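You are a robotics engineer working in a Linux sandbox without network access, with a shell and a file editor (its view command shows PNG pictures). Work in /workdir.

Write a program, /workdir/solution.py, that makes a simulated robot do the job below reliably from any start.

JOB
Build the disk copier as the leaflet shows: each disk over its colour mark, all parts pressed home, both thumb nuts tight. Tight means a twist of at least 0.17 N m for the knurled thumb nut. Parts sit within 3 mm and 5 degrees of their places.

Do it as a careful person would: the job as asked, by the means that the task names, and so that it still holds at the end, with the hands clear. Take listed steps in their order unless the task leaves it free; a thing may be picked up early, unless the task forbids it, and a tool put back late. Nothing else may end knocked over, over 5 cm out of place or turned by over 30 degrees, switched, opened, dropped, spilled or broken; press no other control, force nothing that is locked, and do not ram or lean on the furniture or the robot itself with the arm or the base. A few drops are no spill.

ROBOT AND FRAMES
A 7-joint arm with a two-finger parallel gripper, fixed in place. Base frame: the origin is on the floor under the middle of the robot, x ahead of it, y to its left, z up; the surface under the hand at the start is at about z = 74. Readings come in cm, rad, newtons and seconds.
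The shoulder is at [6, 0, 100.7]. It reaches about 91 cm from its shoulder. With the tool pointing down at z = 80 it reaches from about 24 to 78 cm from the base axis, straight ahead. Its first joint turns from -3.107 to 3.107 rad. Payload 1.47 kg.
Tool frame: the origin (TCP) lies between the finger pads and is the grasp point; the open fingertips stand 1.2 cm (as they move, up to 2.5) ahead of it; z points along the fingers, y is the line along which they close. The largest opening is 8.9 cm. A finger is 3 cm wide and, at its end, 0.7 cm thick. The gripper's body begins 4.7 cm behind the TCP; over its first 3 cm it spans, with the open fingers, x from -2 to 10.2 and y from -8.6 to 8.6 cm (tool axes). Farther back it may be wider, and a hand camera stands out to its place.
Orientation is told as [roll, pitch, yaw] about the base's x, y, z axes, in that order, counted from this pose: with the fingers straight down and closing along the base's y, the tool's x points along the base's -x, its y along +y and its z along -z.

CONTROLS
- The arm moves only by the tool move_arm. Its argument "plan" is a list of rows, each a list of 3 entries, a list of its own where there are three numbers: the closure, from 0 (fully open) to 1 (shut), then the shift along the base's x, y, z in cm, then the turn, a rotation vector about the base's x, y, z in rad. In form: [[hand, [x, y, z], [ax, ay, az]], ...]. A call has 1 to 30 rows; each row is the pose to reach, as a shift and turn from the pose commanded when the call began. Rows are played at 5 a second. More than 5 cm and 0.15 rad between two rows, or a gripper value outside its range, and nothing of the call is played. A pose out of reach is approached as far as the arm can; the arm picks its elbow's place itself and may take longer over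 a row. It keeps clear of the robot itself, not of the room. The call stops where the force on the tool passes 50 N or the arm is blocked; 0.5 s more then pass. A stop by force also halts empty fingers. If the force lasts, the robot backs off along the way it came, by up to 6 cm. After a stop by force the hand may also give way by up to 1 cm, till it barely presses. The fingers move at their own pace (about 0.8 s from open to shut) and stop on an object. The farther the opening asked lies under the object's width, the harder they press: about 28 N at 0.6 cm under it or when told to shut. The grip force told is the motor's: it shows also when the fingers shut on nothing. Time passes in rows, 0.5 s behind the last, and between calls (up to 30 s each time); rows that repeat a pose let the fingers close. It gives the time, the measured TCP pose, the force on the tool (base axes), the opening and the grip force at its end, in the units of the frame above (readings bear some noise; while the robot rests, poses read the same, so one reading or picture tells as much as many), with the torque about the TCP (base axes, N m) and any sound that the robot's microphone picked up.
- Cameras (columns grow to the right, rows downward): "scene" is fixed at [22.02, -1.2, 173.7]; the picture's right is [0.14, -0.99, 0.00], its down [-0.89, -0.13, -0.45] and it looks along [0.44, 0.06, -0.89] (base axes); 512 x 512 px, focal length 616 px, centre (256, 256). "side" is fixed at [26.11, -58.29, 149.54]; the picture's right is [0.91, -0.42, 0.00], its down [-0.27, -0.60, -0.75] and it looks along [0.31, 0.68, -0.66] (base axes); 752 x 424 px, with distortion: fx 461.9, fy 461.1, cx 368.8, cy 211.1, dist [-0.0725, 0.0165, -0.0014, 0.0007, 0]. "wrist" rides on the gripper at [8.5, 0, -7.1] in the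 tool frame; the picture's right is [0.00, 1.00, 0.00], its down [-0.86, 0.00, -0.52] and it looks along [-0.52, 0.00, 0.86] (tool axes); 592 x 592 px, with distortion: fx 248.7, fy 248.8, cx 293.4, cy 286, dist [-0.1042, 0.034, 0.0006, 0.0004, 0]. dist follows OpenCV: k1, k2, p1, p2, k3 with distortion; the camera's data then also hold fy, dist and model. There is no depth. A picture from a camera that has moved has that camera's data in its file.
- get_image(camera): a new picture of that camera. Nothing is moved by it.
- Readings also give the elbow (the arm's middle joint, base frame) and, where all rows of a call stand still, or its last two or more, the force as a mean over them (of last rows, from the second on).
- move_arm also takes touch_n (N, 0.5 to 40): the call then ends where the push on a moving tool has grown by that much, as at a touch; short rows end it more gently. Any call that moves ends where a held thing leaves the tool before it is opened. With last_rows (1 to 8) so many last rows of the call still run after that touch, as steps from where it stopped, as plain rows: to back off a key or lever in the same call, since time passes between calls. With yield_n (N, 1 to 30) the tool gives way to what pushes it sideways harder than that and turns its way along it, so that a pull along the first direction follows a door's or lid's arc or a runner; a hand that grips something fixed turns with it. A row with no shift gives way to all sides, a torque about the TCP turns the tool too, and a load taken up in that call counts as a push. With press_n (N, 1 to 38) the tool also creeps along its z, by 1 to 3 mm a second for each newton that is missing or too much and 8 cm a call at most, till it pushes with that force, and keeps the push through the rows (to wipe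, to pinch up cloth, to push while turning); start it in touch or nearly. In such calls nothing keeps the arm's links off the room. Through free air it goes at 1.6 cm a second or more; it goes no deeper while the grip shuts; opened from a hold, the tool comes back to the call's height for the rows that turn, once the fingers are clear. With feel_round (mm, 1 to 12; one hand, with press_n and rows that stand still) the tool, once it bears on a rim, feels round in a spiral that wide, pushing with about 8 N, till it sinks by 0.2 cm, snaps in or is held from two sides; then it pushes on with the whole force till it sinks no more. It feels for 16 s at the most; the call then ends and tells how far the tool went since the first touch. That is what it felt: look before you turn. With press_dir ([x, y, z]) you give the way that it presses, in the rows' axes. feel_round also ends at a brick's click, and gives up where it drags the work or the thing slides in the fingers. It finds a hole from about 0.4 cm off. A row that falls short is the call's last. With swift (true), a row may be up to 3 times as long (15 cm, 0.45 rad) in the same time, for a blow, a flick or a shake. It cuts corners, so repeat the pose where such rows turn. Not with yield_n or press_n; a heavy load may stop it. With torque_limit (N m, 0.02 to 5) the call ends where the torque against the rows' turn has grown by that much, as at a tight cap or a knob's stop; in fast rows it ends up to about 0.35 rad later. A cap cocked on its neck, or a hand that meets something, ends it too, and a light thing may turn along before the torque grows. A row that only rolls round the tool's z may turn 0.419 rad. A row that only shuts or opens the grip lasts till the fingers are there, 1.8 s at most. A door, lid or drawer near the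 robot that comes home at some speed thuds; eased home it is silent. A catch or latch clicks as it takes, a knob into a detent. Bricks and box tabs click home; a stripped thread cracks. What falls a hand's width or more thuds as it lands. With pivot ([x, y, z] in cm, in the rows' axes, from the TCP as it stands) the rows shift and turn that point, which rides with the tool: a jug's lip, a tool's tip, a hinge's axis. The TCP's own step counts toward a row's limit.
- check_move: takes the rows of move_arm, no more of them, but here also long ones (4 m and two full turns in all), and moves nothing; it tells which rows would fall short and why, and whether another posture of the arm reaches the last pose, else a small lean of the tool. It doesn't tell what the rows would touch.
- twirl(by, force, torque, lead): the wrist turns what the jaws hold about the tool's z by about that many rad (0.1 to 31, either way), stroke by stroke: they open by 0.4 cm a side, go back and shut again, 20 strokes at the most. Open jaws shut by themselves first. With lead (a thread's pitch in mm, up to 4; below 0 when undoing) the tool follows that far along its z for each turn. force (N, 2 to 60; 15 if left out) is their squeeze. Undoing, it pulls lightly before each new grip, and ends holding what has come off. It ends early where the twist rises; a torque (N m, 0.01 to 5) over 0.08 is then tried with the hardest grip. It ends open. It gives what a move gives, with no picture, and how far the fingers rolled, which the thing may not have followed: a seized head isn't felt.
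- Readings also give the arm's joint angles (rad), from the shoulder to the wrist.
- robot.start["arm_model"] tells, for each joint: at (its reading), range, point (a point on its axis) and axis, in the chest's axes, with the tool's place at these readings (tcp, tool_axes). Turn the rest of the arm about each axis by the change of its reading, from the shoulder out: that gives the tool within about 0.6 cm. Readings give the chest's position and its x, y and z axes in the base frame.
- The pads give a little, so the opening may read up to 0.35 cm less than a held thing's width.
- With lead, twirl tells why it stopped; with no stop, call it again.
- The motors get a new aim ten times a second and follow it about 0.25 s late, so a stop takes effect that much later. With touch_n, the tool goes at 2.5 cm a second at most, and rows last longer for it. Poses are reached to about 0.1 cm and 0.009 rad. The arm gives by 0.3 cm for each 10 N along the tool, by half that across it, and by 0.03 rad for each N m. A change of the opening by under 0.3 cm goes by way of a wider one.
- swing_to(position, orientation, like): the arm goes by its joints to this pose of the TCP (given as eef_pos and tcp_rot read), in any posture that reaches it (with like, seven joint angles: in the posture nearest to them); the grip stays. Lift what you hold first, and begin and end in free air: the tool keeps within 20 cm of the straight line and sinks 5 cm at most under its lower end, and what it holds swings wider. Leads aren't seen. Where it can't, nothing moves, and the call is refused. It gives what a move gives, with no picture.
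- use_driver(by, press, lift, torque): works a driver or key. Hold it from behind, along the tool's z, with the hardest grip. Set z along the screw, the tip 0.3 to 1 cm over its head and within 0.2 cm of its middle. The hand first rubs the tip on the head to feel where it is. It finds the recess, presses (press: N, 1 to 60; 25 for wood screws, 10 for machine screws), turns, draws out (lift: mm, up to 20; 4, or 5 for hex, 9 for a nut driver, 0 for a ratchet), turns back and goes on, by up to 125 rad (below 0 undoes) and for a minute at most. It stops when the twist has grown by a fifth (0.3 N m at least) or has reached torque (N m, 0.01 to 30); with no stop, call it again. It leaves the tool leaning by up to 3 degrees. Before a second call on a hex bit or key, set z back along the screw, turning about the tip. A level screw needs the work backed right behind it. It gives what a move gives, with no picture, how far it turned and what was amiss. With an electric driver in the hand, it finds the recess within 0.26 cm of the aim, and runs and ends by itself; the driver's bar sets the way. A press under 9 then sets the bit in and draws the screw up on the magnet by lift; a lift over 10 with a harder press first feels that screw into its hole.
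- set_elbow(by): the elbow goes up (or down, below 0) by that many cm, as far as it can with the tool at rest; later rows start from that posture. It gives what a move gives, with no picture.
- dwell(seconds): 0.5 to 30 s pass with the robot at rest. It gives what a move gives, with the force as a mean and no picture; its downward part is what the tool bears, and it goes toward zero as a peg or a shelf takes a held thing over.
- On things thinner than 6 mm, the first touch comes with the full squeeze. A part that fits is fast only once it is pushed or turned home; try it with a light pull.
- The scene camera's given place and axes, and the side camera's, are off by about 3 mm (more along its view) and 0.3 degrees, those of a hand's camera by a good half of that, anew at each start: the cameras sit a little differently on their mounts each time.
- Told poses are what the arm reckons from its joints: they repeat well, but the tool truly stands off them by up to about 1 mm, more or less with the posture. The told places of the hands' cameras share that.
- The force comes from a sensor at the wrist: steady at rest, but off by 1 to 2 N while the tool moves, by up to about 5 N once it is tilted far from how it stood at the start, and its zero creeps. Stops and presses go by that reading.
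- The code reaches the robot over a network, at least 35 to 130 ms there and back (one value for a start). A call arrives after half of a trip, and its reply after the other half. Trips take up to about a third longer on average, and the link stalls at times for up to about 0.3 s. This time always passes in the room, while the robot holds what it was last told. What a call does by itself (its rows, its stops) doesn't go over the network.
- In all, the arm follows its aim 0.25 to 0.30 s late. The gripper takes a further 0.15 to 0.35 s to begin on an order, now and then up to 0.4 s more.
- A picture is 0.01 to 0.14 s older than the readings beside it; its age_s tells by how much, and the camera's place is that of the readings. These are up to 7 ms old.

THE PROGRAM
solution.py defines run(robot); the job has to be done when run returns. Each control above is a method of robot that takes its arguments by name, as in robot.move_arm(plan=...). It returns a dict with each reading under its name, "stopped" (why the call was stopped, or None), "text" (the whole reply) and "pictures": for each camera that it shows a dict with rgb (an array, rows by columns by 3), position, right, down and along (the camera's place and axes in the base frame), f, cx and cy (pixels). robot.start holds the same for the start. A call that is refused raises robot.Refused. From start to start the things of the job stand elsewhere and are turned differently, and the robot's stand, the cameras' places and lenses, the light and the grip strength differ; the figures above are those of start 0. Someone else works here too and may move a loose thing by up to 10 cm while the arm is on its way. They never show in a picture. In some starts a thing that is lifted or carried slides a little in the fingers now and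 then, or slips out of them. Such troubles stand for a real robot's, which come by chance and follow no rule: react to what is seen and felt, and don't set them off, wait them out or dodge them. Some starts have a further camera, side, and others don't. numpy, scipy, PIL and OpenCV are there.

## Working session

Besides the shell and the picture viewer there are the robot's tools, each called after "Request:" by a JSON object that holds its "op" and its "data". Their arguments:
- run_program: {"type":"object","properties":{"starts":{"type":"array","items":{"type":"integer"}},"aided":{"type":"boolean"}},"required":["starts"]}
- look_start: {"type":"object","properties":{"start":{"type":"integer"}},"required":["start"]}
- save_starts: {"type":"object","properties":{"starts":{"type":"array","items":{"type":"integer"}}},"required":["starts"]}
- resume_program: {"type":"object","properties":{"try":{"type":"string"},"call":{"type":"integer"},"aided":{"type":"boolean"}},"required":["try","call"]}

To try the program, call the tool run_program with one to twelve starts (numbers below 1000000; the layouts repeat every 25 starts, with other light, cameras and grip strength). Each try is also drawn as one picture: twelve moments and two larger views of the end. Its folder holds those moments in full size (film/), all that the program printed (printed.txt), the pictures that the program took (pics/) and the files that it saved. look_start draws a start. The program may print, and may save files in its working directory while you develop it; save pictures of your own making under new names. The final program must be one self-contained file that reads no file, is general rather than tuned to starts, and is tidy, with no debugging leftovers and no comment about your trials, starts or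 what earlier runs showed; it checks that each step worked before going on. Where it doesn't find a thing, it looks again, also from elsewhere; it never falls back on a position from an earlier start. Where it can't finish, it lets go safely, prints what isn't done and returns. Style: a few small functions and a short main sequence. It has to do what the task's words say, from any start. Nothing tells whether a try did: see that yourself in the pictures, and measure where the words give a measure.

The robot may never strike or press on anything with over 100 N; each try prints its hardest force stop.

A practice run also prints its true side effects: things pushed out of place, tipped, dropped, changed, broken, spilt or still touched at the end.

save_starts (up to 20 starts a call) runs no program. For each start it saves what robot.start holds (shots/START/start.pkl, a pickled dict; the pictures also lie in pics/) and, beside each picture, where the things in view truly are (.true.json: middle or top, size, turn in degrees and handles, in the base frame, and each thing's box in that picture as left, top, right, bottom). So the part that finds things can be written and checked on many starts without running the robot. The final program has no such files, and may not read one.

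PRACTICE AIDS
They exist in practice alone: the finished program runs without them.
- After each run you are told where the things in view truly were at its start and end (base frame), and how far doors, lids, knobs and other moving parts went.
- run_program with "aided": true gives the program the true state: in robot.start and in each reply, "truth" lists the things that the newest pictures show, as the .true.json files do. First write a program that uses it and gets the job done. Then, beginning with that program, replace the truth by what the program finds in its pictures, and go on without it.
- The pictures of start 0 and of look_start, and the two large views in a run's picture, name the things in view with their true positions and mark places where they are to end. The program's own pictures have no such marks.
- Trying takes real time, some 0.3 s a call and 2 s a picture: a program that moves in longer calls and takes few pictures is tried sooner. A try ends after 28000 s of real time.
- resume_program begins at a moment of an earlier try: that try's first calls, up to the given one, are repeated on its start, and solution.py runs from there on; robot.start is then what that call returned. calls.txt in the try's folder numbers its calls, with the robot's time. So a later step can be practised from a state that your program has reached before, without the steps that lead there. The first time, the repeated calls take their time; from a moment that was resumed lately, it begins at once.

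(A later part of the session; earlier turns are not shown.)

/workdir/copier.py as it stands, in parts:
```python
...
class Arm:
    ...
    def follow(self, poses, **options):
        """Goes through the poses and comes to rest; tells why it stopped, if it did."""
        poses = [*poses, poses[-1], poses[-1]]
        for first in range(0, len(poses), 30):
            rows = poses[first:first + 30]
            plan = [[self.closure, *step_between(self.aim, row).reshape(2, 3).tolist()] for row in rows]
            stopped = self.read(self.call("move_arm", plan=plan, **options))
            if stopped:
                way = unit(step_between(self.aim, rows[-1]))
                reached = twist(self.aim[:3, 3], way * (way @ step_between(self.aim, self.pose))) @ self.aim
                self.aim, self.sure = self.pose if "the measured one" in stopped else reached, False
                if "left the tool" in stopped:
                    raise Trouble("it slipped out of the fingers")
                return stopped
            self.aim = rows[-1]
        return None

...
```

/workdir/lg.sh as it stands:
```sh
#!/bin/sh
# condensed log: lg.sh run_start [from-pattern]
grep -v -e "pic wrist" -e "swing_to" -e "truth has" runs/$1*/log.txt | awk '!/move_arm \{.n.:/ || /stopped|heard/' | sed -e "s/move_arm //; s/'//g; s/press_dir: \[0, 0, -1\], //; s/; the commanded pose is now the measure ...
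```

```bash
cd /workdir && ./lg.sh 023_start333 | awk '/STEP back wall/,/STEP red/' | cut -c1-200 | grep -v "touch_n: 6,n: 3" | head -90
```

```text
STEP back wall call 301
PLAN back wall 2.97 0.8 [-0.0,-0.2,8.71,0.0,0.0,0.0] 0 cpu 0.2
refit rack [-0.03,-0.07,0.0,0.0,-0.0,0.01] 0.81 258
refit back wall [-0.01,-0.09,0.0,0.31,-0.03,-0.01] 0.72 200 T [-0.11,0.09,0.0] yaw 0.1 tilt 1
refit rack [-0.01,0.0,-0.0,0.01,-0.0,0.01] 0.71 500
refit back wall [-0.01,0.0,0.0,0.17,0.02,-0.0] 0.72 442 T [-0.1,0.08,0.0] yaw 0.1 tilt 1
  #308 {touch_n: 6,n: 6,d: [-0.02,0.01,-3.69]} [62.54,27.56,83.11] F [-0.3,-0.3,-0.2] M [0.04,-0.04,0.0] o 1.61 0.2
inhand same [0.54,0.54,0.59]  T [-0.05,0.09,-0.06] yaw 0.0 tilt 0
refit base [-0.11,0.04,0.0,0.0,-0.0,-0.09] 0.82 388 T [-0.15,0.11,-0.05] yaw 0.3 tilt 0
inhand same [0.56,0.56,0.62]  T [-0.01,0.09,-0.02] yaw 0.0 tilt 0
refit base [0.07,-0.01,-0.0,0.0,0.0,-0.07] 0.84 289 T [-0.08,0.11,-0.05] yaw 0.3 tilt 0
  #316 {touch_n: 4,n: 11,d: [-0.0,0.0,-2.2]} [37.81,8.33,85.06] F [-1.2,-0.2,0.0] M [0.04,-0.07,0.06] o 0.85 28.3 row 9: touch the 
  #319 {touch_n: 4,n: 11,d: [-0.0,0.0,-2.2]} [37.92,7.56,85.26] F [-0.2,-0.2,0.0] M [0.03,-0.03,0.0] o 0.85 28.1 row 8: touch the 
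slide -0.04
  #322 {touch_n: 4,n: 11,d: [-0.0,0.0,-2.2]} [37.82,8.3,85.1] F [-0.7,0.0,-0.1] M [0.06,-0.03,0.02] o 0.85 28.1 row 9: touch the 
  #325 {touch_n: 4,n: 11,d: [-0.0,0.0,-2.2]} [37.88,8.26,85.19] F [-0.9,0.0,-0.2] M [0.1,-0.05,0.02] o 0.85 27.9 row 9: touch the 
  #328 {touch_n: 4,n: 11,d: [-0.0,0.0,-2.2]} [37.81,8.38,85.04] F [-0.3,-0.2,-0.9] M [0.04,-0.06,0.0] o 0.85 27.9 row 9: touch the 
  #331 {touch_n: 4,n: 11,d: [-0.0,0.0,-2.2]} [37.78,8.14,85.24] F [-0.5,-0.3,0.1] M [0.02,-0.03,0.0] o 0.85 27.5 row 8: touch the 
  #334 {touch_n: 4,n: 11,d: [-0.0,0.0,-2.2]} [38.02,8.32,85.27] F [-0.6,-0.2,0.4] M [0.03,-0.11,0.0] o 0.85 28.2 row 8: touch the 
  #337 {touch_n: 4,n: 11,d: [-0.0,0.0,-2.2]} [37.62,8.42,85.25] F [-0.2,-0.2,-0.1] M [0.05,-0.07,0.0] o 0.85 28.1 row 9: touch the 
  #340 {touch_n: 4,n: 11,d: [-0.0,0.0,-2.2]} [37.94,8.03,85.24] F [-0.5,-0.3,0.3] M [0.04,-0.05,0.0] o 0.85 27.9 row 8: touch the 
  #343 {touch_n: 4,n: 11,d: [-0.0,0.0,-2.2]} [37.92,8.49,85.26] F [-0.4,-0.2,0.3] M [0.03,-0.07,-0.01] o 0.85 27.9 row 8: touch the 
  #346 {touch_n: 4,n: 11,d: [-0.0,0.0,-2.2]} [37.5,8.14,85.24] F [-0.2,0.0,0.4] M [0.02,0.0,-0.01] o 0.85 27.4 row 8: touch the 
  #349 {touch_n: 4,n: 11,d: [-0.0,0.0,-2.2]} [38.09,8.2,85.24] F [-0.3,-0.1,0.6] M [0.04,-0.13,0.0] o 0.85 27.7 row 9: touch the 
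  #352 {touch_n: 4,n: 11,d: [-0.0,0.0,-2.2]} [37.68,8.54,85.25] F [-0.6,-0.2,0.2] M [0.03,-0.09,0.0] o 0.85 27.7 row 8: touch the 
  #355 {touch_n: 4,n: 11,d: [-0.0,0.0,-2.2]} [37.73,7.99,85.26] F [-0.6,-0.2,0.5] M [0.02,-0.09,0.0] o 0.85 27.9 row 9: touch the 
  #358 {touch_n: 4,n: 11,d: [-0.0,0.0,-2.2]} [38.11,8.54,85.26] F [-0.8,-0.2,0.6] M [0.03,-0.1,0.0] o 0.85 27.7 row 9: touch the 
  #361 {touch_n: 4,n: 11,d: [-0.0,0.0,-2.2]} [37.47,8.36,85.23] F [-0.4,-0.1,0.0] M [0.02,-0.04,0.0] o 0.85 28.3 row 9: touch the 
PRINT Trouble with the back wall: the back wall does not go in.
inhand same [0.58,0.6,0.59]  T [-0.01,0.11,0.13] yaw 0.2 tilt 1
refit rack [-0.05,0.01,-0.0,0.0,-0.0,0.15] 0.87 255
inhand same [0.58,0.58,0.61]  T [-0.02,0.13,0.05] yaw 0.2 tilt 1
refit rack [0.04,0.01,-0.0,0.01,0.0,-0.15] 0.59 236
  #369 {touch_n: 4,n: 11,d: [0.0,0.0,-2.2]} [62.56,27.63,84.38] F [-1.0,-0.5,-0.1] M [0.01,-0.03,0.03] o 0.85 28.1 row 9: touch the 
  #372 {touch_n: 4,n: 11,d: [0.0,0.0,-2.2]} [63.27,27.63,84.53] F [-0.4,-0.2,0.1] M [-0.03,-0.06,-0.01] o 0.85 27.6 row 8: touch the 
slide 0.03
  #375 {touch_n: 4,n: 11,d: [0.0,0.0,-2.2]} [62.56,27.63,84.36] F [-0.9,-0.5,0.0] M [0.02,0.0,0.03] o 0.85 28.1 row 9: touch the 
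  #378 {touch_n: 4,n: 11,d: [0.0,0.0,-2.2]} [62.59,27.67,84.43] F [-0.9,-0.5,-0.5] M [-0.01,0.0,0.03] o 0.85 28.2 row 9: touch the 
  #381 {touch_n: 4,n: 11,d: [0.0,0.0,-2.2]} [62.51,27.53,83.86] F [0.4,-0.3,-0.9] M [0.01,-0.12,0.04] o 0.85 27.8
  #382 {touch_n: 4,n: 11,d: [0.0,0.0,-1.33]} [62.53,27.52,83.14] F [0.1,-0.2,0.2] M [0.01,-0.11,0.03] o 0.85 28.0 row 8: touch the 
lowered [0.05,-0.03,0.01,0.12,0.0,0.02]
AGAIN back wall call 388
refit base [-0.02,-0.05,-0.0,-0.02,-0.0,0.1] 0.78 1116 T [-0.09,0.06,-0.05] yaw 0.2 tilt 0
refit base [-0.02,-0.05,-0.0,-0.02,-0.01,0.06] 0.78 1117 T [-0.09,0.06,-0.05] yaw 0.3 tilt 0
refit tray [-0.02,-0.0,-0.0,-0.0,-0.01,-0.0] 0.8 1686
refit tray [-0.02,-0.0,-0.0,-0.0,-0.01,-0.01] 0.8 1686
refit rack [0.01,-0.05,-0.0,-0.01,0.03,-0.14] 0.76 704
refit rack [0.01,-0.05,-0.0,-0.01,0.03,-0.14] 0.76 704
refit back wall [-0.41,0.12,0.76,0.4,1.18,0.69] 0.28 981 T [18.9,19.32,-1.46] yaw 82.6 tilt 1
refit back wall [0.03,-0.08,-0.06,0.69,0.08,0.08] 0.71 918 T [-0.07,0.13,0.06] yaw 0.2 tilt 1
locate left nut [58.3 -4.  74.6] 4 2.31 [58.33,-3.91,73.99,-0.0,-0.0,-8.31] cpu 21.3
locate right nut [74.9 -5.2 74.8] 4 2.28 [75.24,-5.15,74.0,-0.0,0.0,-8.09] cpu 21.3
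PLAN back wall 3.02 0.8 [-0.0,-0.2,8.71,0.0,0.0,0.0] 0 cpu 0.2
refit rack [-0.02,0.04,-0.0,0.0,-0.0,0.12] 0.82 258
refit back wall [-0.0,-0.02,0.0,0.02,-0.01,-0.01] 0.85 354 T [-0.09,0.11,0.06] yaw 0.1 tilt 1
refit rack [0.01,0.01,-0.0,0.01,0.0,0.04] 0.71 502
refit back wall [-0.01,-0.01,0.0,0.1,0.02,-0.05] 0.77 604 T [-0.08,0.11,0.06] yaw 0.1 tilt 1
  #477 {touch_n: 6,n: 6,d: [-0.02,0.0,-3.7]} [62.48,27.51,83.08] F [-0.4,-0.1,0.0] M [0.01,-0.08,0.0] o 1.56 0.0
inhand same [0.56,0.56,0.6]  T [-0.06,0.08,0.08] yaw 0.4 tilt 0
refit base [-0.04,0.04,0.0,0.01,0.0,0.05] 0.83 399 T [-0.14,0.1,-0.05] yaw 0.2 tilt 0
inhand same [0.56,0.57,0.6]  T [-0.06,0.09,0.02] yaw 0.3 tilt 0
refit base [0.07,0.0,-0.0,0.0,-0.0,-0.08] 0.84 287 T [-0.07,0.11,-0.05] yaw 0.3 tilt 0
  #485 {touch_n: 4,n: 11,d: [-0.0,0.0,-2.2]} [37.76,8.28,84.55] F [-0.3,-0.3,-0.4] M [0.02,-0.05,0.0] o 0.85 27.7
  #486 {touch_n: 5,n: 11,d: [0.0,0.0,-1.3]} [37.79,8.31,83.72] F [-0.7,-0.3,0.9] M [0.03,-0.11,0.02] o 0.85 27.8 row 9: touch the 
lowered [-0.04,-0.05,-0.13,-0.21,0.03,0.02]
PROUD?
refit back wall [-0.02,0.01,-0.14,-0.01,-0.06,-0.13] 0.7 212 T [-0.07,0.12,0.04] yaw 0.4 tilt 0
STEP front wall call 489
PLAN front wall 2.56 0.8 [-0.0,-0.2,6.91,0.0,0.0,-180.0] 0 cpu 0.2
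refit rack [0.06,-0.05,0.0,0.0,0.0,0.03] 0.85 265
refit front wall [-0.0,-0.09,0.0,0.24,-0.0,0.03] 0.61 176 T [-0.09,0.14,0.0] yaw 0.1 tilt 1
refit rack [-0.01,0.0,-0.0,0.0,0.0,-0.04] 0.76 518
refit front wall [0.01,-0.01,0.0,0.21,-0.03,0.04] 0.61 332 T [-0.06,0.13,0.0] yaw 0.1 tilt 1
  #496 {touch_n: 6,n: 8,d: [-0.04,0.01,-5.49]} [57.01,27.49,81.36] F [-0.4,-0.1,0.3] M [0.02,-0.07,-0.01] o 1.56 0.2
inhand same [0.5,0.41,0.48]  T [-0.14,0.09,-0.03] yaw 0.5 tilt 0
refit base [-0.07,0.03,0.0,-0.0,-0.0,0.04] 0.82 312 T [-0.14,0.13,-0.05] yaw 0.2 tilt 0
inhand same [0.53,0.5,0.54]  T [-0.13,0.03,-0.01] yaw 0.5 tilt 0
refit base [0.06,0.0,-0.0,0.0,-0.0,-0.01] 0.81 205 T [-0.08,0.13,-0.05] yaw 0.3 tilt 0
  #504 {touch_n: 4,n: 11,d: [-0.0,0.0,-2.2]} [36.94,15.31,83.27] F [-0.6,-0.1,0.1] M [0.04,-0.07,0.07] o 0.85 27.8 row 9: touch the 
  #507 {touch_n: 4,n: 11,d: [-0.0,0.0,-2.2]} [36.86,15.96,83.49] F [-0.2,-0.2,0.2] M [0.03,-0.03,0.0] o 0.85 28.3 row 9: touch the 
slide -0.02
  #510 {touch_n: 4,n: 11,d: [-0.0,0.0,-2.2]} [36.94,15.32,83.28] F [-0.7,0.2,-0.4] M [0.03,-0.09,0.01] o 0.85 28.4 row 9: touch the 
  #513 {touch_n: 4,n: 11,d: [-0.0,0.0,-2.2]} [37.03,15.25,83.33] F [-0.9,0.3,0.1] M [0.06,-0.09,0.02] o 0.85 28.3 row 9: touch the 
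  #516 {touch_n: 4,n: 11,d: [-0.0,0.0,-2.2]} [36.89,15.33,82.84] F [-0.3,-0.9,0.0] M [-0.03,-0.06,0.04] o 0.85 28.1
  #517 {touch_n: 5,n: 12,d: [0.0,0.0,-1.35]} [36.93,15.35,81.98] F [-0.3,-0.5,0.6] M [-0.01,-0.06,0.02] o 0.85 27.9 row 9: touch the 
lowered [0.03,0.08,-0.11,-0.13,0.04,-0.07]
PROUD?
refit front wall [0.01,-0.06,-0.04,0.22,-0.0,-0.04] 0.58 165 T [-0.05,0.13,-0.06] yaw 0.3 tilt 1
STEP red disk call 520
```

```bash
cd /workdir && ./lg.sh 023_start328 | awk '/./,/STEP power/' | awk '/STEP power/{exit}1' | cut -c1-200 | head -70
```

```text
order [3 1 4 2 5 0] 0.13
order [3 0 5 2 4 1] 0.74
refit tray [-0.24,-0.07,-0.0,-0.02,-0.01,-0.2] 0.67 1145
refit rack [0.14,0.2,-0.0,0.02,0.03,0.62] 0.62 1615
order [3 0 5 2 4 1] 0.76
refit top bar [0.22,-0.25,-0.02,-0.01,-0.0,-1.15] 0.72 1726 T [0.08,-0.22,0.02] yaw -0.4 tilt 0
order [0 1 2 3 4 5] 0.67
order [4 3 1 0 2 5] 0.03
refit base [0.06,-0.03,-0.22,0.08,-0.23,-0.11] 0.82 582 T [-0.18,-0.14,0.17] yaw 0.1 tilt 0
refit base [-0.15,0.06,-0.19,0.1,0.13,0.09] 0.91 536 T [-0.02,-0.23,0.14] yaw -0.1 tilt 0
refit base [-0.22,-0.11,-0.15,0.08,-0.03,0.01] 0.86 563 T [0.08,-0.07,0.1] yaw -0.1 tilt 0
refit base [-0.22,-0.23,-0.19,-0.1,-0.06,0.1] 0.89 533 T [0.08,0.03,0.14] yaw -0.1 tilt 0
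refit base [-0.05,-0.23,-0.17,-0.11,0.03,0.1] 0.82 574 T [-0.1,0.03,0.12] yaw -0.1 tilt 0
order [0 1 2 3 4 5] 0.85
refit tray [0.13,0.0,-0.0,0.0,0.0,-0.01] 0.75 4227
refit rack [0.09,-0.09,0.0,0.02,-0.0,0.08] 0.79 3038
refit top bar [-0.09,-0.03,-0.0,-0.02,-0.0,-0.04] 0.69 4953 T [0.06,-0.13,0.02] yaw -0.4 tilt 0
locate fan [ 50.5 -55.6  76.8] 4 0.91 [51.12,-55.89,74.01,-0.0,0.01,179.97] T [11.88,10.69,-0.01] yaw -64.0 tilt 0 cpu 9.6
locate power module [ 50.5 -55.6  76.8] 4 0.81 [50.36,-54.01,75.5,90.0,0.0,89.68] T [9.14,39.12,-0.0] yaw -63.7 tilt 90 cpu 7.5
locate fan [69.7  8.2 77.4] 4 0.64 [71.23,11.9,77.99,-88.13,-20.72,176.29] T [-8.07,-54.1,-1.08] yaw -60.3 tilt 0 cpu 13.4
locate power module [69.7  8.2 77.4] 4 0.63 [72.71,11.0,76.91,-173.46,-57.52,-100.08] T [-12.28,-25.14,-0.93] yaw -53.9 tilt 90 cpu 9.7
locate fan [ 59.4 -14.1  77.4] 4 0.62 [58.67,-15.65,74.0,0.0,-0.0,-61.1] T [4.33,-29.55,0.0] yaw -2.9 tilt 0 cpu 11.3
locate power module [ 59.4 -14.1  77.4] 4 1.99 [60.81,-15.64,75.5,90.0,-0.0,-153.13] T [-0.0,-0.06,-0.0] yaw -0.9 tilt 90 cpu 6.5
locate fan [ 56.8 -54.4  78.3] 4 0.88 [55.61,-54.26,74.57,19.25,4.75,0.38] T [7.15,10.05,-0.39] yaw -64.4 tilt 0 cpu 9.8
locate fan [68.7 -7.3 77.3] 4 0.66 [72.16,-11.63,75.5,9.14,36.52,176.44] T [-7.43,-34.16,-0.88] yaw -60.4 tilt 0 cpu 11.8
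locate fan [26.5 10.2 77. ] 4 0.44 [21.17,11.78,77.62,55.53,-9.39,-179.69] T [41.57,-59.45,-2.29] yaw -64.3 tilt 0 cpu 11.0
locate fan [71.1  0.1 77.7] 4 0.67 [71.03,5.14,77.87,-88.86,25.96,-3.38] T [-8.23,-53.33,-0.93] yaw -60.6 tilt 0 cpu 12.3
AT tray [62.33,-24.35,74.0,-0.01,-0.01,-90.72]
AT rack [62.39,21.3,74.0,0.04,0.02,-89.36]
AT top bar [71.14,-1.27,75.18,-0.02,-0.01,86.36] T [0.06,-0.13,0.02] yaw -0.4 tilt 0
AT bar rests [71.12,-1.18,75.18,-0.01,-0.0,86.4]
AT base [46.64,-2.33,74.0,0.02,-0.04,-1.93] T [-0.03,-0.07,-0.05] yaw -0.1 tilt 0
AT first leaflet [79.56,-0.35,74.0,0.0,0.0,-89.75]
AT third leaflet [80.07,-60.27,74.0,0.0,0.0,-89.04]
AT battery [55.47,-48.09,74.0,0.0,0.0,-166.21]
AT cell holder [53.68,-38.6,74.0,0.0,0.0,89.47]
AT power module [60.81,-15.64,75.5,90.0,-0.0,-153.13] T [-0.0,-0.06,-0.0] yaw -0.9 tilt 90
PRINT Looking again: the fan was not found.
order [3 4 2 1 5 0] 0.13
order [3 0 5 2 4 1] 0.66
refit tray [-0.06,-0.44,-0.0,0.0,0.01,0.4] 0.87 1178
refit rack [0.25,0.02,-0.0,0.0,0.0,-0.61] 0.71 1628
order [3 0 5 2 4 1] 0.72
refit top bar [-0.16,0.31,-0.0,0.0,0.0,-1.08] 0.72 1708 T [0.03,-0.11,0.0] yaw -0.4 tilt 0
order [0 1 2 3 4 5] 0.76
order [3 5 2 0 1 4] 0.02
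refit base [0.0,0.07,-0.05,0.1,-0.19,-0.08] 0.82 592 T [-0.02,-0.1,0.0] yaw 0.0 tilt 0
refit base [-0.03,0.06,-0.01,0.12,0.11,0.11] 0.89 576 T [-0.03,-0.09,-0.04] yaw -0.2 tilt 0
refit base [-0.03,0.04,-0.02,0.12,-0.05,0.05] 0.84 578 T [-0.01,-0.07,-0.03] yaw -0.1 tilt 0
refit base [-0.02,0.0,-0.04,-0.07,-0.07,0.0] 0.88 554 T [-0.02,-0.05,-0.01] yaw -0.0 tilt 0
refit base [-0.02,0.03,-0.0,-0.01,-0.06,0.13] 0.82 616 T [-0.02,-0.07,-0.05] yaw -0.2 tilt 0
order [0 1 2 3 4 5] 0.86
refit tray [-0.01,-0.01,-0.0,-0.0,-0.02,-0.02] 0.76 4291
refit rack [0.01,-0.08,0.0,0.01,-0.01,-0.03] 0.8 3027
refit top bar [-0.02,-0.02,-0.0,0.01,0.0,0.02] 0.68 4914 T [0.05,-0.13,0.0] yaw -0.4 tilt 0
locate fan [ 63.  -45.1  77.1] 4 1.52 [62.97,-45.18,73.96,-0.0,-0.0,-63.69] T [0.03,-0.02,0.04] yaw -0.3 tilt 0 cpu 9.6
locate power module [ 63.  -45.1  77.1] 4 1.21 [64.86,-45.14,77.89,89.87,-0.66,-166.06] T [-4.24,29.37,-2.39] yaw 12.1 tilt 90 cpu 5.7
locate power module [ 60.2 -15.1  75.9] 4 1.98 [60.82,-15.65,75.5,-90.0,0.0,26.82] T [-0.02,-0.05,-0.0] yaw -0.8 tilt 90 cpu 6.3
locate heat sink [ 68.4 -12.1  76.5] 4 1.03 [68.27,-12.2,77.8,-180.0,-0.0,22.97] T [9.33,-13.9,-1.8] yaw -2.0 tilt 0 cpu 11.9
locate left nut [ 68.4 -12.1  76.5] 4 2.22 [68.33,-12.16,75.79,-0.0,0.0,-166.2] cpu 21.8
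locate heat sink [ 77.9 -26.   75.2] 4 1.58 [77.6,-26.08,74.0,0.0,-0.0,-67.99] T [-0.0,-0.02,0.0] yaw 89.0 tilt 0 cpu 11.3
locate right nut [ 77.9 -26.   75.2] 4 1.05 [78.06,-25.72,75.93,-117.31,-8.55,144.54] cpu 21.5
locate right nut [ 64.1 -38.2  74.5] 4 2.26 [64.1,-38.32,74.0,0.0,-0.0,-127.38] cpu 22.4
AT tray [62.34,-24.35,74.0,0.0,-0.01,-90.66]
AT rack [62.4,21.3,74.0,0.02,-0.01,-89.36]
AT top bar [71.15,-1.27,75.2,0.01,0.0,-93.62] T [0.05,-0.13,0.0] yaw -0.4 tilt 0
AT bar rests [71.17,-1.29,75.2,0.0,0.0,-93.65]
AT base [46.63,-2.32,74.0,-0.01,-0.01,-1.92] T [-0.02,-0.08,-0.05] yaw -0.1 tilt 0
AT first leaflet [79.58,-0.5,74.0,0.0,0.0,-90.75]
AT second leaflet [74.45,69.35,74.0,0.0,0.0,-90.13]
```

```bash
cd /workdir && for d in runs/02[0-3]_*; do grep -B3 "left the tool" $d/log.txt | grep -v "pic wrist" | sed -e "s/move_arm //; s/'//g; s/ M \[[^]]*\]//; s/ J \[[^]]*\]//; s/, /,/g" | cut -c1-190 | sed "s/^/${d#runs/} /"; done; grep -h "AT battery\|AT cell\|AT tray" runs/02[03]_*/log.txt | awk '{print}' | paste - - - | cut -c1-200 | head -30
```

```text
020_start305   #613 {touch_n: 6,n: 8,d: [0.02,-0.04,-5.37]} t 1381.3 [70.91,11.12,84.02] F [-0.2,0.8,-0.1] o 7.85 0.0
020_start305   #614 {n: 3,d: [0.0,0.0,0.0]} t 1382.9 [70.92,11.12,84.07] F [-0.6,1.2,0.0] o 6.98 27.4
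020_start305   #615 {n: 6,d: [0.0,0.0,2.5]} t 1384.7 [70.9,11.11,86.52] F [-0.5,1.1,-1.0] o 6.98 28.3
020_start305   #616 {n: 14,d: [-16.44,-18.09,14.59]} t 1386.7 [69.44,7.06,103.28] F [0.7,-1.3,0.5] o 0.0 20.6 stopped in row 7: the held thing left the tool; the commanded pose is now the measured one
020_start309   #121 {touch_n: 6,n: 4,d: [-0.01,-0.03,-1.89]} t 353.9 [41.68,-18.12,77.52] F [0.5,0.2,0.3] o 3.04 0.1
020_start309   #122 {n: 3,d: [0.0,0.0,0.0]} t 355.4 [41.68,-18.13,77.53] F [0.3,-0.1,0.3] o 2.2 20.9
020_start309   #123 {n: 6,d: [0.0,0.0,2.5]} t 357.2 [41.68,-18.11,79.97] F [0.6,0.2,-0.1] o 2.2 20.6
020_start309   #124 {n: 23,d: [11.15,5.83,14.9]} t 360.9 [48.73,-15.12,99.99] F [0.6,0.7,0.2] o 0.0 15.6 heard: thud stopped in row 16: the held thing left the tool; the commanded pose is now the measure
020_start311 refit yellow disk [-0.01,0.0,-0.0,-0.04,0.01,0.0] 0.8 236 T [0.04,-0.08,-0.04] yaw 0.1 tilt 0
020_start311   #491 {touch_n: 6,n: 8,d: [-0.02,-0.02,-5.77]} t 1151.2 [68.46,15.79,83.69] F [-0.3,0.1,-0.7] o 7.76 0.0 stops so far: 1,the hardest at 61 N
020_start311   #492 {n: 3,d: [0.0,0.0,0.0]} t 1152.8 [68.46,15.79,83.73] F [0.1,-0.1,-0.6] o 7.0 27.8 stops so far: 1,the hardest at 61 N
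020_start311   #493 {n: 6,d: [0.0,0.0,2.5]} t 1155.4 [68.36,15.86,87.2] F [-3.7,-1.1,4.8] o 2.44 27.8 stops so far: 1,the hardest at 61 N stopped in row 6: the held thing left the tool; the commanded pos
020_start311 --
020_start311   #701 {touch_n: 6,n: 5,d: [0.02,0.03,-2.05]} t 1756.7 [61.72,-15.6,76.76] F [-1.0,-0.5,0.3] o 3.2 0.1 stops so far: 1,the hardest at 61 N
020_start311   #702 {n: 3,d: [0.0,0.0,0.0]} t 1758.2 [61.73,-15.6,76.78] F [-0.7,-0.4,0.7] o 2.24 27.8 stops so far: 1,the hardest at 61 N
020_start311   #703 {n: 6,d: [0.0,0.0,2.5]} t 1760.1 [61.73,-15.53,79.27] F [-0.7,-0.2,0.1] o 0.0 22.3 stops so far: 1,the hardest at 61 N
020_start311   #704 {n: 30,d: [-27.7,22.2,20.6]} t 1760.9 [61.7,-15.56,79.24] F [-0.8,-0.5,-0.3] o 0.0 22.2 stops so far: 1,the hardest at 61 N stopped in row 1: the held thing left the tool; the command
020_start316 refit yellow disk [0.01,-0.01,0.0,-0.06,-0.11,0.01] 0.91 510 T [0.04,-0.04,-0.05] yaw 0.5 tilt 0
020_start316   #340 {touch_n: 6,n: 8,d: [-0.0,0.0,-5.76]} t 756.9 [64.76,24.32,83.7] F [-0.4,-1.0,0.6] o 7.76 0.1
020_start316   #341 {n: 3,d: [0.0,0.0,0.0]} t 758.7 [64.8,24.33,83.75] F [-0.5,-1.0,0.7] o 7.0 25.8
020_start316   #342 {n: 6,d: [0.0,0.0,2.5]} t 761.2 [64.69,24.36,87.03] F [-8.7,-3.5,8.8] o 3.92 6.3 stopped in row 6: the held thing left the tool; the commanded pose is now the measured one
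021_start305 refit dust filter [-0.0,0.02,-0.07,-0.07,-0.0,-0.04] 0.74 92 T [-0.05,-0.06,0.07] yaw -0.5 tilt 0
021_start305   #169 {n: 3,d: [0.0,0.0,0.0]} t 333.1 [54.4,-2.43,88.85] F [0.1,-1.7,-0.4] o 0.0 22.1
021_start305   #170 {n: 8,d: [0.01,-1.19,0.54]} t 334.1 [54.78,-2.43,92.66] F [-0.3,-0.1,5.2] o 0.0 22.4 stopped in row 3: the held thing left the tool; the commanded pose is now the measured one
021_start317 refit dust filter [0.0,0.01,-0.1,-0.04,0.01,-0.0] 0.72 86 T [0.04,0.04,0.12] yaw -0.1 tilt 0
021_start317   #143 {n: 3,d: [0.0,0.0,0.0]} t 287.0 [45.24,-9.81,88.85] F [2.0,2.8,0.5] o 0.0 21.9
021_start317   #144 {n: 8,d: [0.44,1.14,0.53]} t 288.0 [45.41,-9.89,92.35] F [0.0,-0.3,5.7] o 0.0 23.0 stopped in row 3: the held thing left the tool; the commanded pose is now the measured one
023_start326   #369 {touch_n: 6,n: 7,d: [0.02,-0.01,-4.18]} t 857.5 [71.35,23.67,85.24] F [-0.4,0.2,-0.6] o 7.79 0.0
023_start326   #370 {n: 3,d: [0.0,0.0,0.0]} t 859.6 [71.35,23.67,85.27] F [-0.6,0.0,-0.4] o 6.99 24.1
023_start326   #371 {n: 6,d: [0.0,0.0,2.5]} t 861.4 [71.37,23.7,87.69] F [-0.1,0.3,-1.6] o 6.99 24.3
023_start326   #372 {n: 17,d: [-29.4,-26.12,14.53]} t 863.5 [67.12,17.25,104.92] F [0.6,-0.7,0.2] o 0.0 20.4 stopped in row 8: the held thing left the tool; the commanded pose is now the measured one
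023_start343   #441 {touch_n: 6,n: 4,d: [0.01,0.01,-1.83]} t 983.9 [69.04,-0.34,77.56] F [0.2,0.1,-0.3] o 5.52 0.0
023_start343   #442 {n: 3,d: [0.0,0.0,0.0]} t 985.5 [69.04,-0.34,77.57] F [0.3,0.2,0.0] o 4.81 27.6
023_start343   #443 {n: 6,d: [0.0,0.0,2.5]} t 987.3 [69.06,-0.26,80.11] F [0.1,-0.1,-1.6] o 4.81 27.5
023_start343   #444 {n: 18,d: [-30.29,-4.69,13.74]} t 989.1 [68.38,-0.3,96.02] F [-0.4,-0.1,-2.1] o 0.76 2.3 heard: thud stopped in row 6: the held thing left the tool; the commanded pose is now the meas
023_start346 refit blue disk [0.01,-0.01,0.0,-0.08,-0.12,0.0] 0.91 510 T [0.09,-0.01,-0.05] yaw 0.6 tilt 0
023_start346   #432 {touch_n: 6,n: 8,d: [0.0,0.0,-5.77]} t 946.8 [68.33,18.41,83.73] F [-0.1,-0.2,0.2] o 7.84 0.0
023_start346   #433 {n: 3,d: [0.0,0.0,0.0]} t 948.6 [68.35,18.41,83.78] F [-0.2,-0.3,2.5] o 7.0 28.0
023_start346   #434 {n: 6,d: [0.0,0.0,2.5]} t 951.1 [68.14,18.67,87.06] F [-6.0,-1.0,8.1] o 2.4 27.9 stopped in row 6: the held thing left the tool; the commanded pose is now the measured one
023_start346 --
023_start346   #564 {touch_n: 6,n: 4,d: [0.04,-0.0,-1.85]} t 1271.5 [69.57,-0.4,77.55] F [0.5,-0.5,-0.1] o 5.52 0.0
023_start346   #565 {n: 3,d: [0.0,0.0,0.0]} t 1273.1 [69.58,-0.4,77.57] F [0.4,-0.4,0.0] o 4.8 27.9
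023_start346   #566 {n: 6,d: [0.0,0.0,2.5]} t 1274.9 [69.61,-0.4,80.08] F [0.3,-0.6,-1.6] o 4.8 27.7
023_start346   #567 {n: 30,d: [-11.52,-0.67,13.72]} t 1276.9 [69.33,-0.43,96.36] F [0.8,-0.3,0.0] o 0.92 2.2 heard: thud stopped in row 7: the held thing left the tool; the commanded pose is now the meas
AT tray [67.23, -18.7, 74.0, -0.01, -0.01, -89.16]	AT tray [67.13, -18.69, 74.0, -0.02, -0.01, -89.03]	AT tray [67.35, -18.77, 74.0, -0.04, -0.02, -89.12]
AT battery [58.56, -51.26, 74.0, 0.0, 0.0, 90.7]	AT cell holder [58.55, -33.87, 74.0, 0.0, 0.0, 91.71]	AT tray [62.37, -34.53, 74.0, -0.03, 0.03, -90.01]
AT battery [53.76, -66.43, 74.0, 0.0, 0.0, 90.81]	AT cell holder [53.59, -48.84, 74.0, 0.0, 0.0, -90.23]	AT tray [-19.67, -57.19, 74.0, 0.02, 0.02, 179.76]
AT battery [-51.38, -48.49, 74.0, 0.0, 0.0, -179.71]	AT cell holder [-31.77, -36.72, 74.0, 0.0, 0.0, 142.79]	AT tray [62.24, -24.57, 74.0, 0.0, 0.04, -90.08]
AT battery [53.62, -56.28, 74.0, 0.0, 0.0, 91.3]	AT cell holder [53.54, -38.81, 74.0, 0.0, 0.0, -89.76]	AT tray [61.01, -25.56, 74.0, -0.02, -0.02, -90.26]
AT battery [53.76, -56.12, 74.0, 0.0, 0.0, 90.74]	AT cell holder [53.61, -38.65, 74.0, 0.0, 0.0, -90.62]	AT tray [-19.72, -57.36, 74.0, 0.02, -0.03, 179.99]
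AT battery [-51.44, -48.58, 74.0, 0.0, 0.0, 1.0]	AT cell holder [-34.03, -48.6, 74.0, 0.0, 0.0, 177.16]	AT tray [67.08, -13.94, 74.0, 0.0, -0.04, -91.15]
AT battery [58.47, -46.31, 74.0, 0.0, 0.0, -87.58]	AT cell holder [58.66, -28.87, 74.0, 0.0, 0.0, 92.21]	AT tray [56.69, -25.73, 74.0, 0.01, -0.03, -94.07]
AT battery [53.41, -56.33, 74.0, 0.0, 0.0, -89.5]	AT cell holder [53.47, -38.81, 74.0, 0.0, 0.0, 89.06]	AT tray [62.29, -29.51, 74.0, -0.01, -0.01, -90.01]
AT battery [53.69, -61.26, 74.0, 0.0, 0.0, 89.79]	AT cell holder [53.68, -43.78, 74.0, 0.0, 0.0, -88.69]	AT tray [62.25, -34.62, 74.0, -0.02, 0.02, -90.15]
AT battery [53.51, -66.38, 74.0, 0.0, 0.0, 90.78]	AT cell holder [50.06, -48.91, 74.0, 0.0, 0.0, -83.35]	AT tray [62.33, -24.35, 74.0, -0.01, -0.01, -90.72]
AT battery [55.47, -48.09, 74.0, 0.0, 0.0, -166.21]	AT cell holder [53.68, -38.6, 74.0, 0.0, 0.0, 89.47]	AT tray [62.34, -24.35, 74.0, 0.0, -0.01, -90.66]
AT battery [53.61, -56.32, 74.0, 0.0, 0.0, -86.59]	AT cell holder [53.61, -38.59, 74.0, 0.0, 0.0, 89.05]	AT tray [55.51, -22.36, 74.0, 0.01, 0.03, -92.28]
AT battery [53.37, -51.37, 74.0, 0.0, 0.0, 90.93]	AT cell holder [53.55, -33.91, 74.0, 0.0, 0.0, -91.39]	AT tray [57.28, -24.51, 74.0, 0.05, 0.02, -91.2]
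AT battery [53.34, -56.25, 74.0, 0.0, 0.0, -90.11]	AT cell holder [61.09, -37.83, 74.0, 0.0, 0.0, 75.5]	AT tray [62.14, -24.51, 74.0, 0.02, -0.02, -88.02]
AT battery [53.79, -56.25, 74.0, 0.0, 0.0, -88.21]	AT cell holder [42.9, -41.14, 74.0, 0.0, 0.0, -15.13]	AT tray [61.93, -25.21, 74.0, -0.03, 0.01, -91.77]
AT battery [53.21, -56.17, 74.0, 0.0, 0.0, -88.45]	AT cell holder [53.5, -38.7, 74.0, 0.0, 0.0, 91.53]	AT tray [60.49, -33.57, 74.0, -0.01, -0.02, -88.93]
AT battery [53.5, -66.38, 74.0, 0.0, 0.0, 91.38]	AT cell holder [54.88, -47.6, 74.0, 0.0, 0.0, 83.31]	
```

```bash
cd /workdir && for s in 343 346; do ./lg.sh 023_start$s | awk '/STEP top bar/,/STEP left/' | cut -c1-200 | grep -v "touch_n: 6,n: 3\|refit tray\|refit rack\|refit base"; done;  ./lg.sh 023_start346 | awk '/STEP blue/,/STEP white/' | cut -c1-200 | grep -v "touch_n: 6,n: 3\|refit tray\|refit rack\|refit base"
```

```text
STEP top bar call 434
PLAN top bar 5.8 4.78 [-0.0,0.0,2.36,0.0,0.0,0.0] 1 cpu 0.5
refit top bar [-0.02,-0.01,0.0,0.0,-0.0,-0.11] 0.8 268 T [-0.02,0.01,0.01] yaw 0.1 tilt 0
refit top bar [0.01,-0.01,0.02,-0.0,-0.0,0.06] 0.84 512 T [-0.03,-0.0,-0.0] yaw 0.0 tilt 0
  #441 {touch_n: 6,n: 4,d: [0.01,0.01,-1.83]} [69.04,-0.34,77.56] F [0.2,0.1,-0.3] M [-0.01,0.03,0.0] o 5.52 0.0
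  #444 {n: 18,d: [-30.29,-4.69,13.74]} [68.38,-0.3,96.02] F [-0.4,-0.1,-2.1] M [0.06,0.0,0.0] o 0.76 2.3 J [0.016,0.546,-0.03,1.314,0.017,1.281,1.487] heard: thud row 6: the held thing left the tool
PRINT Trouble with the top bar: it slipped out of the fingers.
AGAIN top bar call 448
refit top bar [0.12,0.0,-0.04,-0.86,-1.2,0.32] 0.24 1354 T [31.14,4.85,-13.46] yaw -78.6 tilt 0
refit top bar [0.13,-0.11,0.01,-0.48,0.12,-2.22] 0.23 1408 T [0.99,0.02,0.0] yaw 5.3 tilt 0
locate left nut [ 61.1 -12.5  74.6] 4 2.33 [61.07,-12.43,74.0,-0.0,0.0,10.22] cpu 21.8
locate right nut [ 39.6 -37.   74.9] 4 2.23 [39.6,-37.25,74.6,-17.45,-27.37,-67.55] cpu 21.5
locate top bar [69.8 -0.3 75.7] 4 1.51 [69.95,-0.2,75.25,0.97,0.01,-85.16] T [-0.04,0.0,-0.05] yaw 0.2 tilt 0 cpu 7.5
PLAN top bar 5.87 4.78 [-0.0,0.0,2.36,0.0,0.0,0.0] 1 cpu 0.5
refit top bar [-0.0,0.02,0.0,-0.0,-0.0,0.02] 0.76 268 T [-0.06,-0.0,-0.05] yaw 0.1 tilt 0
refit top bar [-0.0,0.0,-0.01,-0.0,0.01,-0.05] 0.83 512 T [-0.06,-0.01,-0.04] yaw 0.2 tilt 0
  #550 {touch_n: 6,n: 4,d: [0.0,0.0,-1.9]} [69.93,-0.25,77.58] F [0.4,0.1,-0.7] M [-0.02,0.05,0.01] o 5.52 0.1
slide -0.07
inhand [0.0,0.0,-0.07,0.0,0.0,-0.0] [0.61,0.73,0.8] TAKEN T [-0.02,-0.06,0.01] yaw -0.5 tilt 1
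inhand same [0.77,0.79,0.82]  T [-0.04,0.04,-0.01] yaw -0.5 tilt 1
  #559 {touch_n: 4,n: 11,d: [0.0,-0.0,-2.2]} [38.58,-5.03,91.64] F [0.5,-0.1,-2.1] M [-0.01,0.07,0.0] o 4.81 27.7
  #560 {touch_n: 5,n: 10,d: [0.0,0.0,-1.11]} [38.67,-5.06,91.13] F [-0.6,0.0,2.3] M [0.02,0.35,-0.02] o 4.81 27.4 row 7: touch the 
lowered [-0.09,0.02,-0.0,0.03,0.02,0.18]
PROUD?
refit top bar [0.01,-0.06,-0.01,-0.01,0.09,0.05] 0.77 235 T [-0.04,-0.03,0.01] yaw -0.4 tilt 0
STEP left nut call 563
STEP top bar call 557
PLAN top bar 7.46 4.78 [-0.0,0.0,2.36,0.0,0.0,-180.0] 0 cpu 0.6
refit top bar [0.09,-0.02,-0.0,-0.0,0.0,-0.03] 0.85 268 T [0.04,-0.11,-0.01] yaw 0.6 tilt 0
refit top bar [0.0,-0.04,-0.0,-0.0,-0.0,0.0] 0.84 512 T [0.0,-0.11,-0.01] yaw 0.6 tilt 0
  #564 {touch_n: 6,n: 4,d: [0.04,-0.0,-1.85]} [69.57,-0.4,77.55] F [0.5,-0.5,-0.1] M [0.1,0.08,0.0] o 5.52 0.0
  #567 {n: 30,d: [-11.52,-0.67,13.72]} [69.33,-0.43,96.36] F [0.8,-0.3,0.0] M [0.09,0.11,0.01] o 0.92 2.2 J [-0.04,0.585,0.049,1.244,-0.026,1.309,-1.422] heard: thud row 7: the held thing left the too
PRINT Trouble with the top bar: it slipped out of the fingers.
AGAIN top bar call 571
refit top bar [-0.09,-0.15,0.13,-0.84,-1.3,-0.54] 0.3 1359 T [10.45,0.31,-13.63] yaw 0.4 tilt 0
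refit top bar [0.03,0.07,-0.03,-0.11,-0.21,-1.37] 0.25 1386 T [-0.93,-0.04,0.02] yaw 4.8 tilt 0
locate left nut [ 41.5 -12.5  74.7] 4 2.33 [41.53,-12.59,74.0,0.0,0.0,106.29] cpu 21.0
locate right nut [ 59.4 -37.6  74.4] 4 2.27 [59.58,-37.77,73.99,-0.0,0.0,176.81] cpu 19.9
locate top bar [68.4 -0.8 76.1] 4 1.29 [68.43,-0.52,75.36,1.76,1.06,-89.29] T [-0.02,-0.07,-0.15] yaw 0.3 tilt 0 cpu 8.3
PLAN top bar 15.41 4.78 [4.65,0.0,2.65,0.0,22.5,0.0] 0 cpu 0.5
refit top bar [0.14,-0.07,0.0,-0.01,0.01,0.42] 0.77 270 T [0.04,0.07,-0.15] yaw -0.1 tilt 0
refit top bar [0.02,0.03,-0.01,-0.0,-0.01,0.05] 0.75 487 T [0.01,0.08,-0.14] yaw -0.2 tilt 0
  #673 {touch_n: 6,n: 4,d: [0.04,-0.01,-1.75]} [68.45,-5.36,77.95] F [0.2,-0.1,0.3] M [0.02,0.02,0.01] o 5.56 0.0
slide -0.13
inhand [0.0,0.0,-0.13,-0.0,0.0,0.0] [0.69,0.8,0.9] TAKEN T [0.03,0.05,0.01] yaw -0.1 tilt 2
inhand same [0.78,0.78,0.89]  T [-0.02,0.11,-0.0] yaw -0.1 tilt 2
  #681 {touch_n: 4,n: 11,d: [-0.0,-0.0,-2.2]} [58.22,-5.65,92.61] F [0.7,-0.5,0.0] M [0.15,0.04,-0.02] o 4.8 27.5 row 9: touch the 
  #684 {touch_n: 4,n: 11,d: [-0.0,-0.0,-2.2]} [58.9,-5.66,92.6] F [0.1,-0.6,0.3] M [0.16,0.01,0.0] o 4.8 27.7 row 9: touch the 
slide 0.11
  #687 {touch_n: 4,n: 11,d: [-0.0,-0.0,-2.2]} [58.25,-5.66,92.6] F [0.2,-0.4,0.0] M [0.12,0.02,-0.01] o 4.8 27.9 row 9: touch the 
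  #690 {touch_n: 4,n: 11,d: [-0.0,-0.0,-2.2]} [58.28,-5.6,92.62] F [0.1,-0.3,0.4] M [0.11,0.04,0.01] o 4.8 27.7 row 9: touch the 
  #693 {touch_n: 4,n: 11,d: [-0.0,-0.0,-2.2]} [58.11,-5.78,92.45] F [1.7,-2.5,-2.2] M [-0.05,0.01,0.0] o 4.8 27.1 row 9: touch the 
  #696 {touch_n: 4,n: 11,d: [-0.0,-0.0,-2.2]} [58.32,-5.78,92.24] F [-0.2,-0.1,-0.1] M [0.07,0.1,0.01] o 4.8 28.0 row 10: touch the
  #697 {touch_n: 5,n: 12,d: [0.0,0.0,-1.45]} [58.3,-5.78,92.22] F [-0.2,-0.1,-0.1] M [0.08,0.07,-0.02] o 4.8 27.7 row 4: touch the 
  #700 {touch_n: 4,n: 11,d: [-0.0,-0.0,-2.2]} [58.22,-5.5,92.63] F [0.1,-0.3,0.2] M [0.12,0.04,0.0] o 4.8 27.6 row 9: touch the 
  #703 {touch_n: 4,n: 11,d: [-0.0,-0.0,-2.2]} [58.1,-5.87,91.91] F [1.0,-0.3,-1.4] M [0.01,0.05,-0.08] o 4.8 27.3
  #704 {touch_n: 5,n: 10,d: [0.0,0.0,-1.1]} [58.15,-5.9,91.44] F [0.3,0.0,0.1] M [0.07,0.01,0.0] o 4.8 27.6 row 7: touch the 
lowered [0.22,-0.03,0.05,0.19,0.41,0.02]
PROUD?
refit top bar [0.03,-0.08,0.02,-0.01,-0.08,-0.2] 0.84 236 T [-0.02,-0.17,-0.02] yaw 0.1 tilt 0
STEP left nut call 707
STEP blue disk call 425
PLAN blue disk 2.07 7.0 [0.8,0.0,9.3,0.0,0.0,-180.0] 0 cpu 0.4
refit blue disk [-0.01,0.02,0.0,-0.07,-0.08,-0.0] 0.91 255 T [0.08,-0.02,-0.04] yaw 0.6 tilt 0
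refit blue disk [0.01,-0.01,0.0,-0.08,-0.12,0.0] 0.91 510 T [0.09,-0.01,-0.05] yaw 0.6 tilt 0
  #432 {touch_n: 6,n: 8,d: [0.0,0.0,-5.77]} [68.33,18.41,83.73] F [-0.1,-0.2,0.2] M [0.05,-0.02,0.02] o 7.84 0.0
  #434 {n: 6,d: [0.0,0.0,2.5]} [68.14,18.67,87.06] F [-6.0,-1.0,8.1] M [0.11,0.28,0.05] o 2.4 27.9 row 6: the held thing left the tool
PRINT Trouble with the blue disk: it slipped out of the fingers.
AGAIN blue disk call 438
refit blue disk [-0.21,-0.01,-0.09,-0.13,-1.26,0.14] 0.45 719 T [11.37,21.76,-2.66] yaw 0.7 tilt 0
refit blue disk [0.06,-0.05,-0.15,-0.14,-0.2,-0.81] 0.75 969 T [0.07,-0.06,0.1] yaw 0.6 tilt 0
locate left nut [ 41.5 -12.4  74.7] 4 2.29 [41.53,-12.59,73.99,0.0,0.0,164.48] cpu 21.5
locate right nut [ 59.4 -37.8  74.4] 4 2.25 [59.61,-37.75,74.0,-0.0,-0.0,-1.63] cpu 21.5
PLAN blue disk 2.07 7.0 [0.8,0.0,9.3,0.0,0.0,-180.0] 0 cpu 0.3
refit blue disk [-0.06,0.06,0.0,0.04,-0.21,0.0] 0.87 251 T [0.09,-0.05,0.1] yaw 0.7 tilt 0
refit blue disk [0.01,0.02,0.0,0.04,-0.21,0.02] 0.84 503 T [0.07,-0.07,0.1] yaw 0.7 tilt 0
  #525 {touch_n: 6,n: 8,d: [0.01,0.03,-5.76]} [69.43,18.59,83.56] F [0.3,-0.5,0.3] M [0.1,0.04,0.01] o 7.72 0.1
slide -1.04
inhand [-0.01,0.0,-1.04,0.0,0.0,-0.0] [0.48,0.58,0.56] TAKEN T [0.01,-0.06,-0.69] yaw 0.9 tilt 0
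slide -0.75
inhand [-0.0,0.0,-0.75,0.0,0.0,-0.0] [0.6,0.75,0.76] TAKEN T [0.05,-0.11,0.03] yaw 0.9 tilt 0
  #533 {touch_n: 4,n: 11,d: [-0.0,-0.0,-2.2]} [58.09,-3.7,94.34] F [0.6,-0.5,-1.3] M [0.08,0.09,0.01] o 7.0 27.6
  #534 {touch_n: 8,n: 16,d: [0.0,0.0,-5.4]} [58.11,-3.7,88.91] F [0.4,-0.2,-1.2] M [0.06,0.06,0.02] o 7.0 28.2
  #535 {touch_n: 12,n: 11,d: [0.0,0.0,-1.27]} [58.13,-3.6,88.17] F [-0.7,-0.2,0.2] M [0.09,-0.11,0.0] o 7.0 28.0 heard: snap row 11: touch the
lowered [-0.04,0.08,-0.07,0.27,-0.21,0.15]
STEP white disk call 537
```

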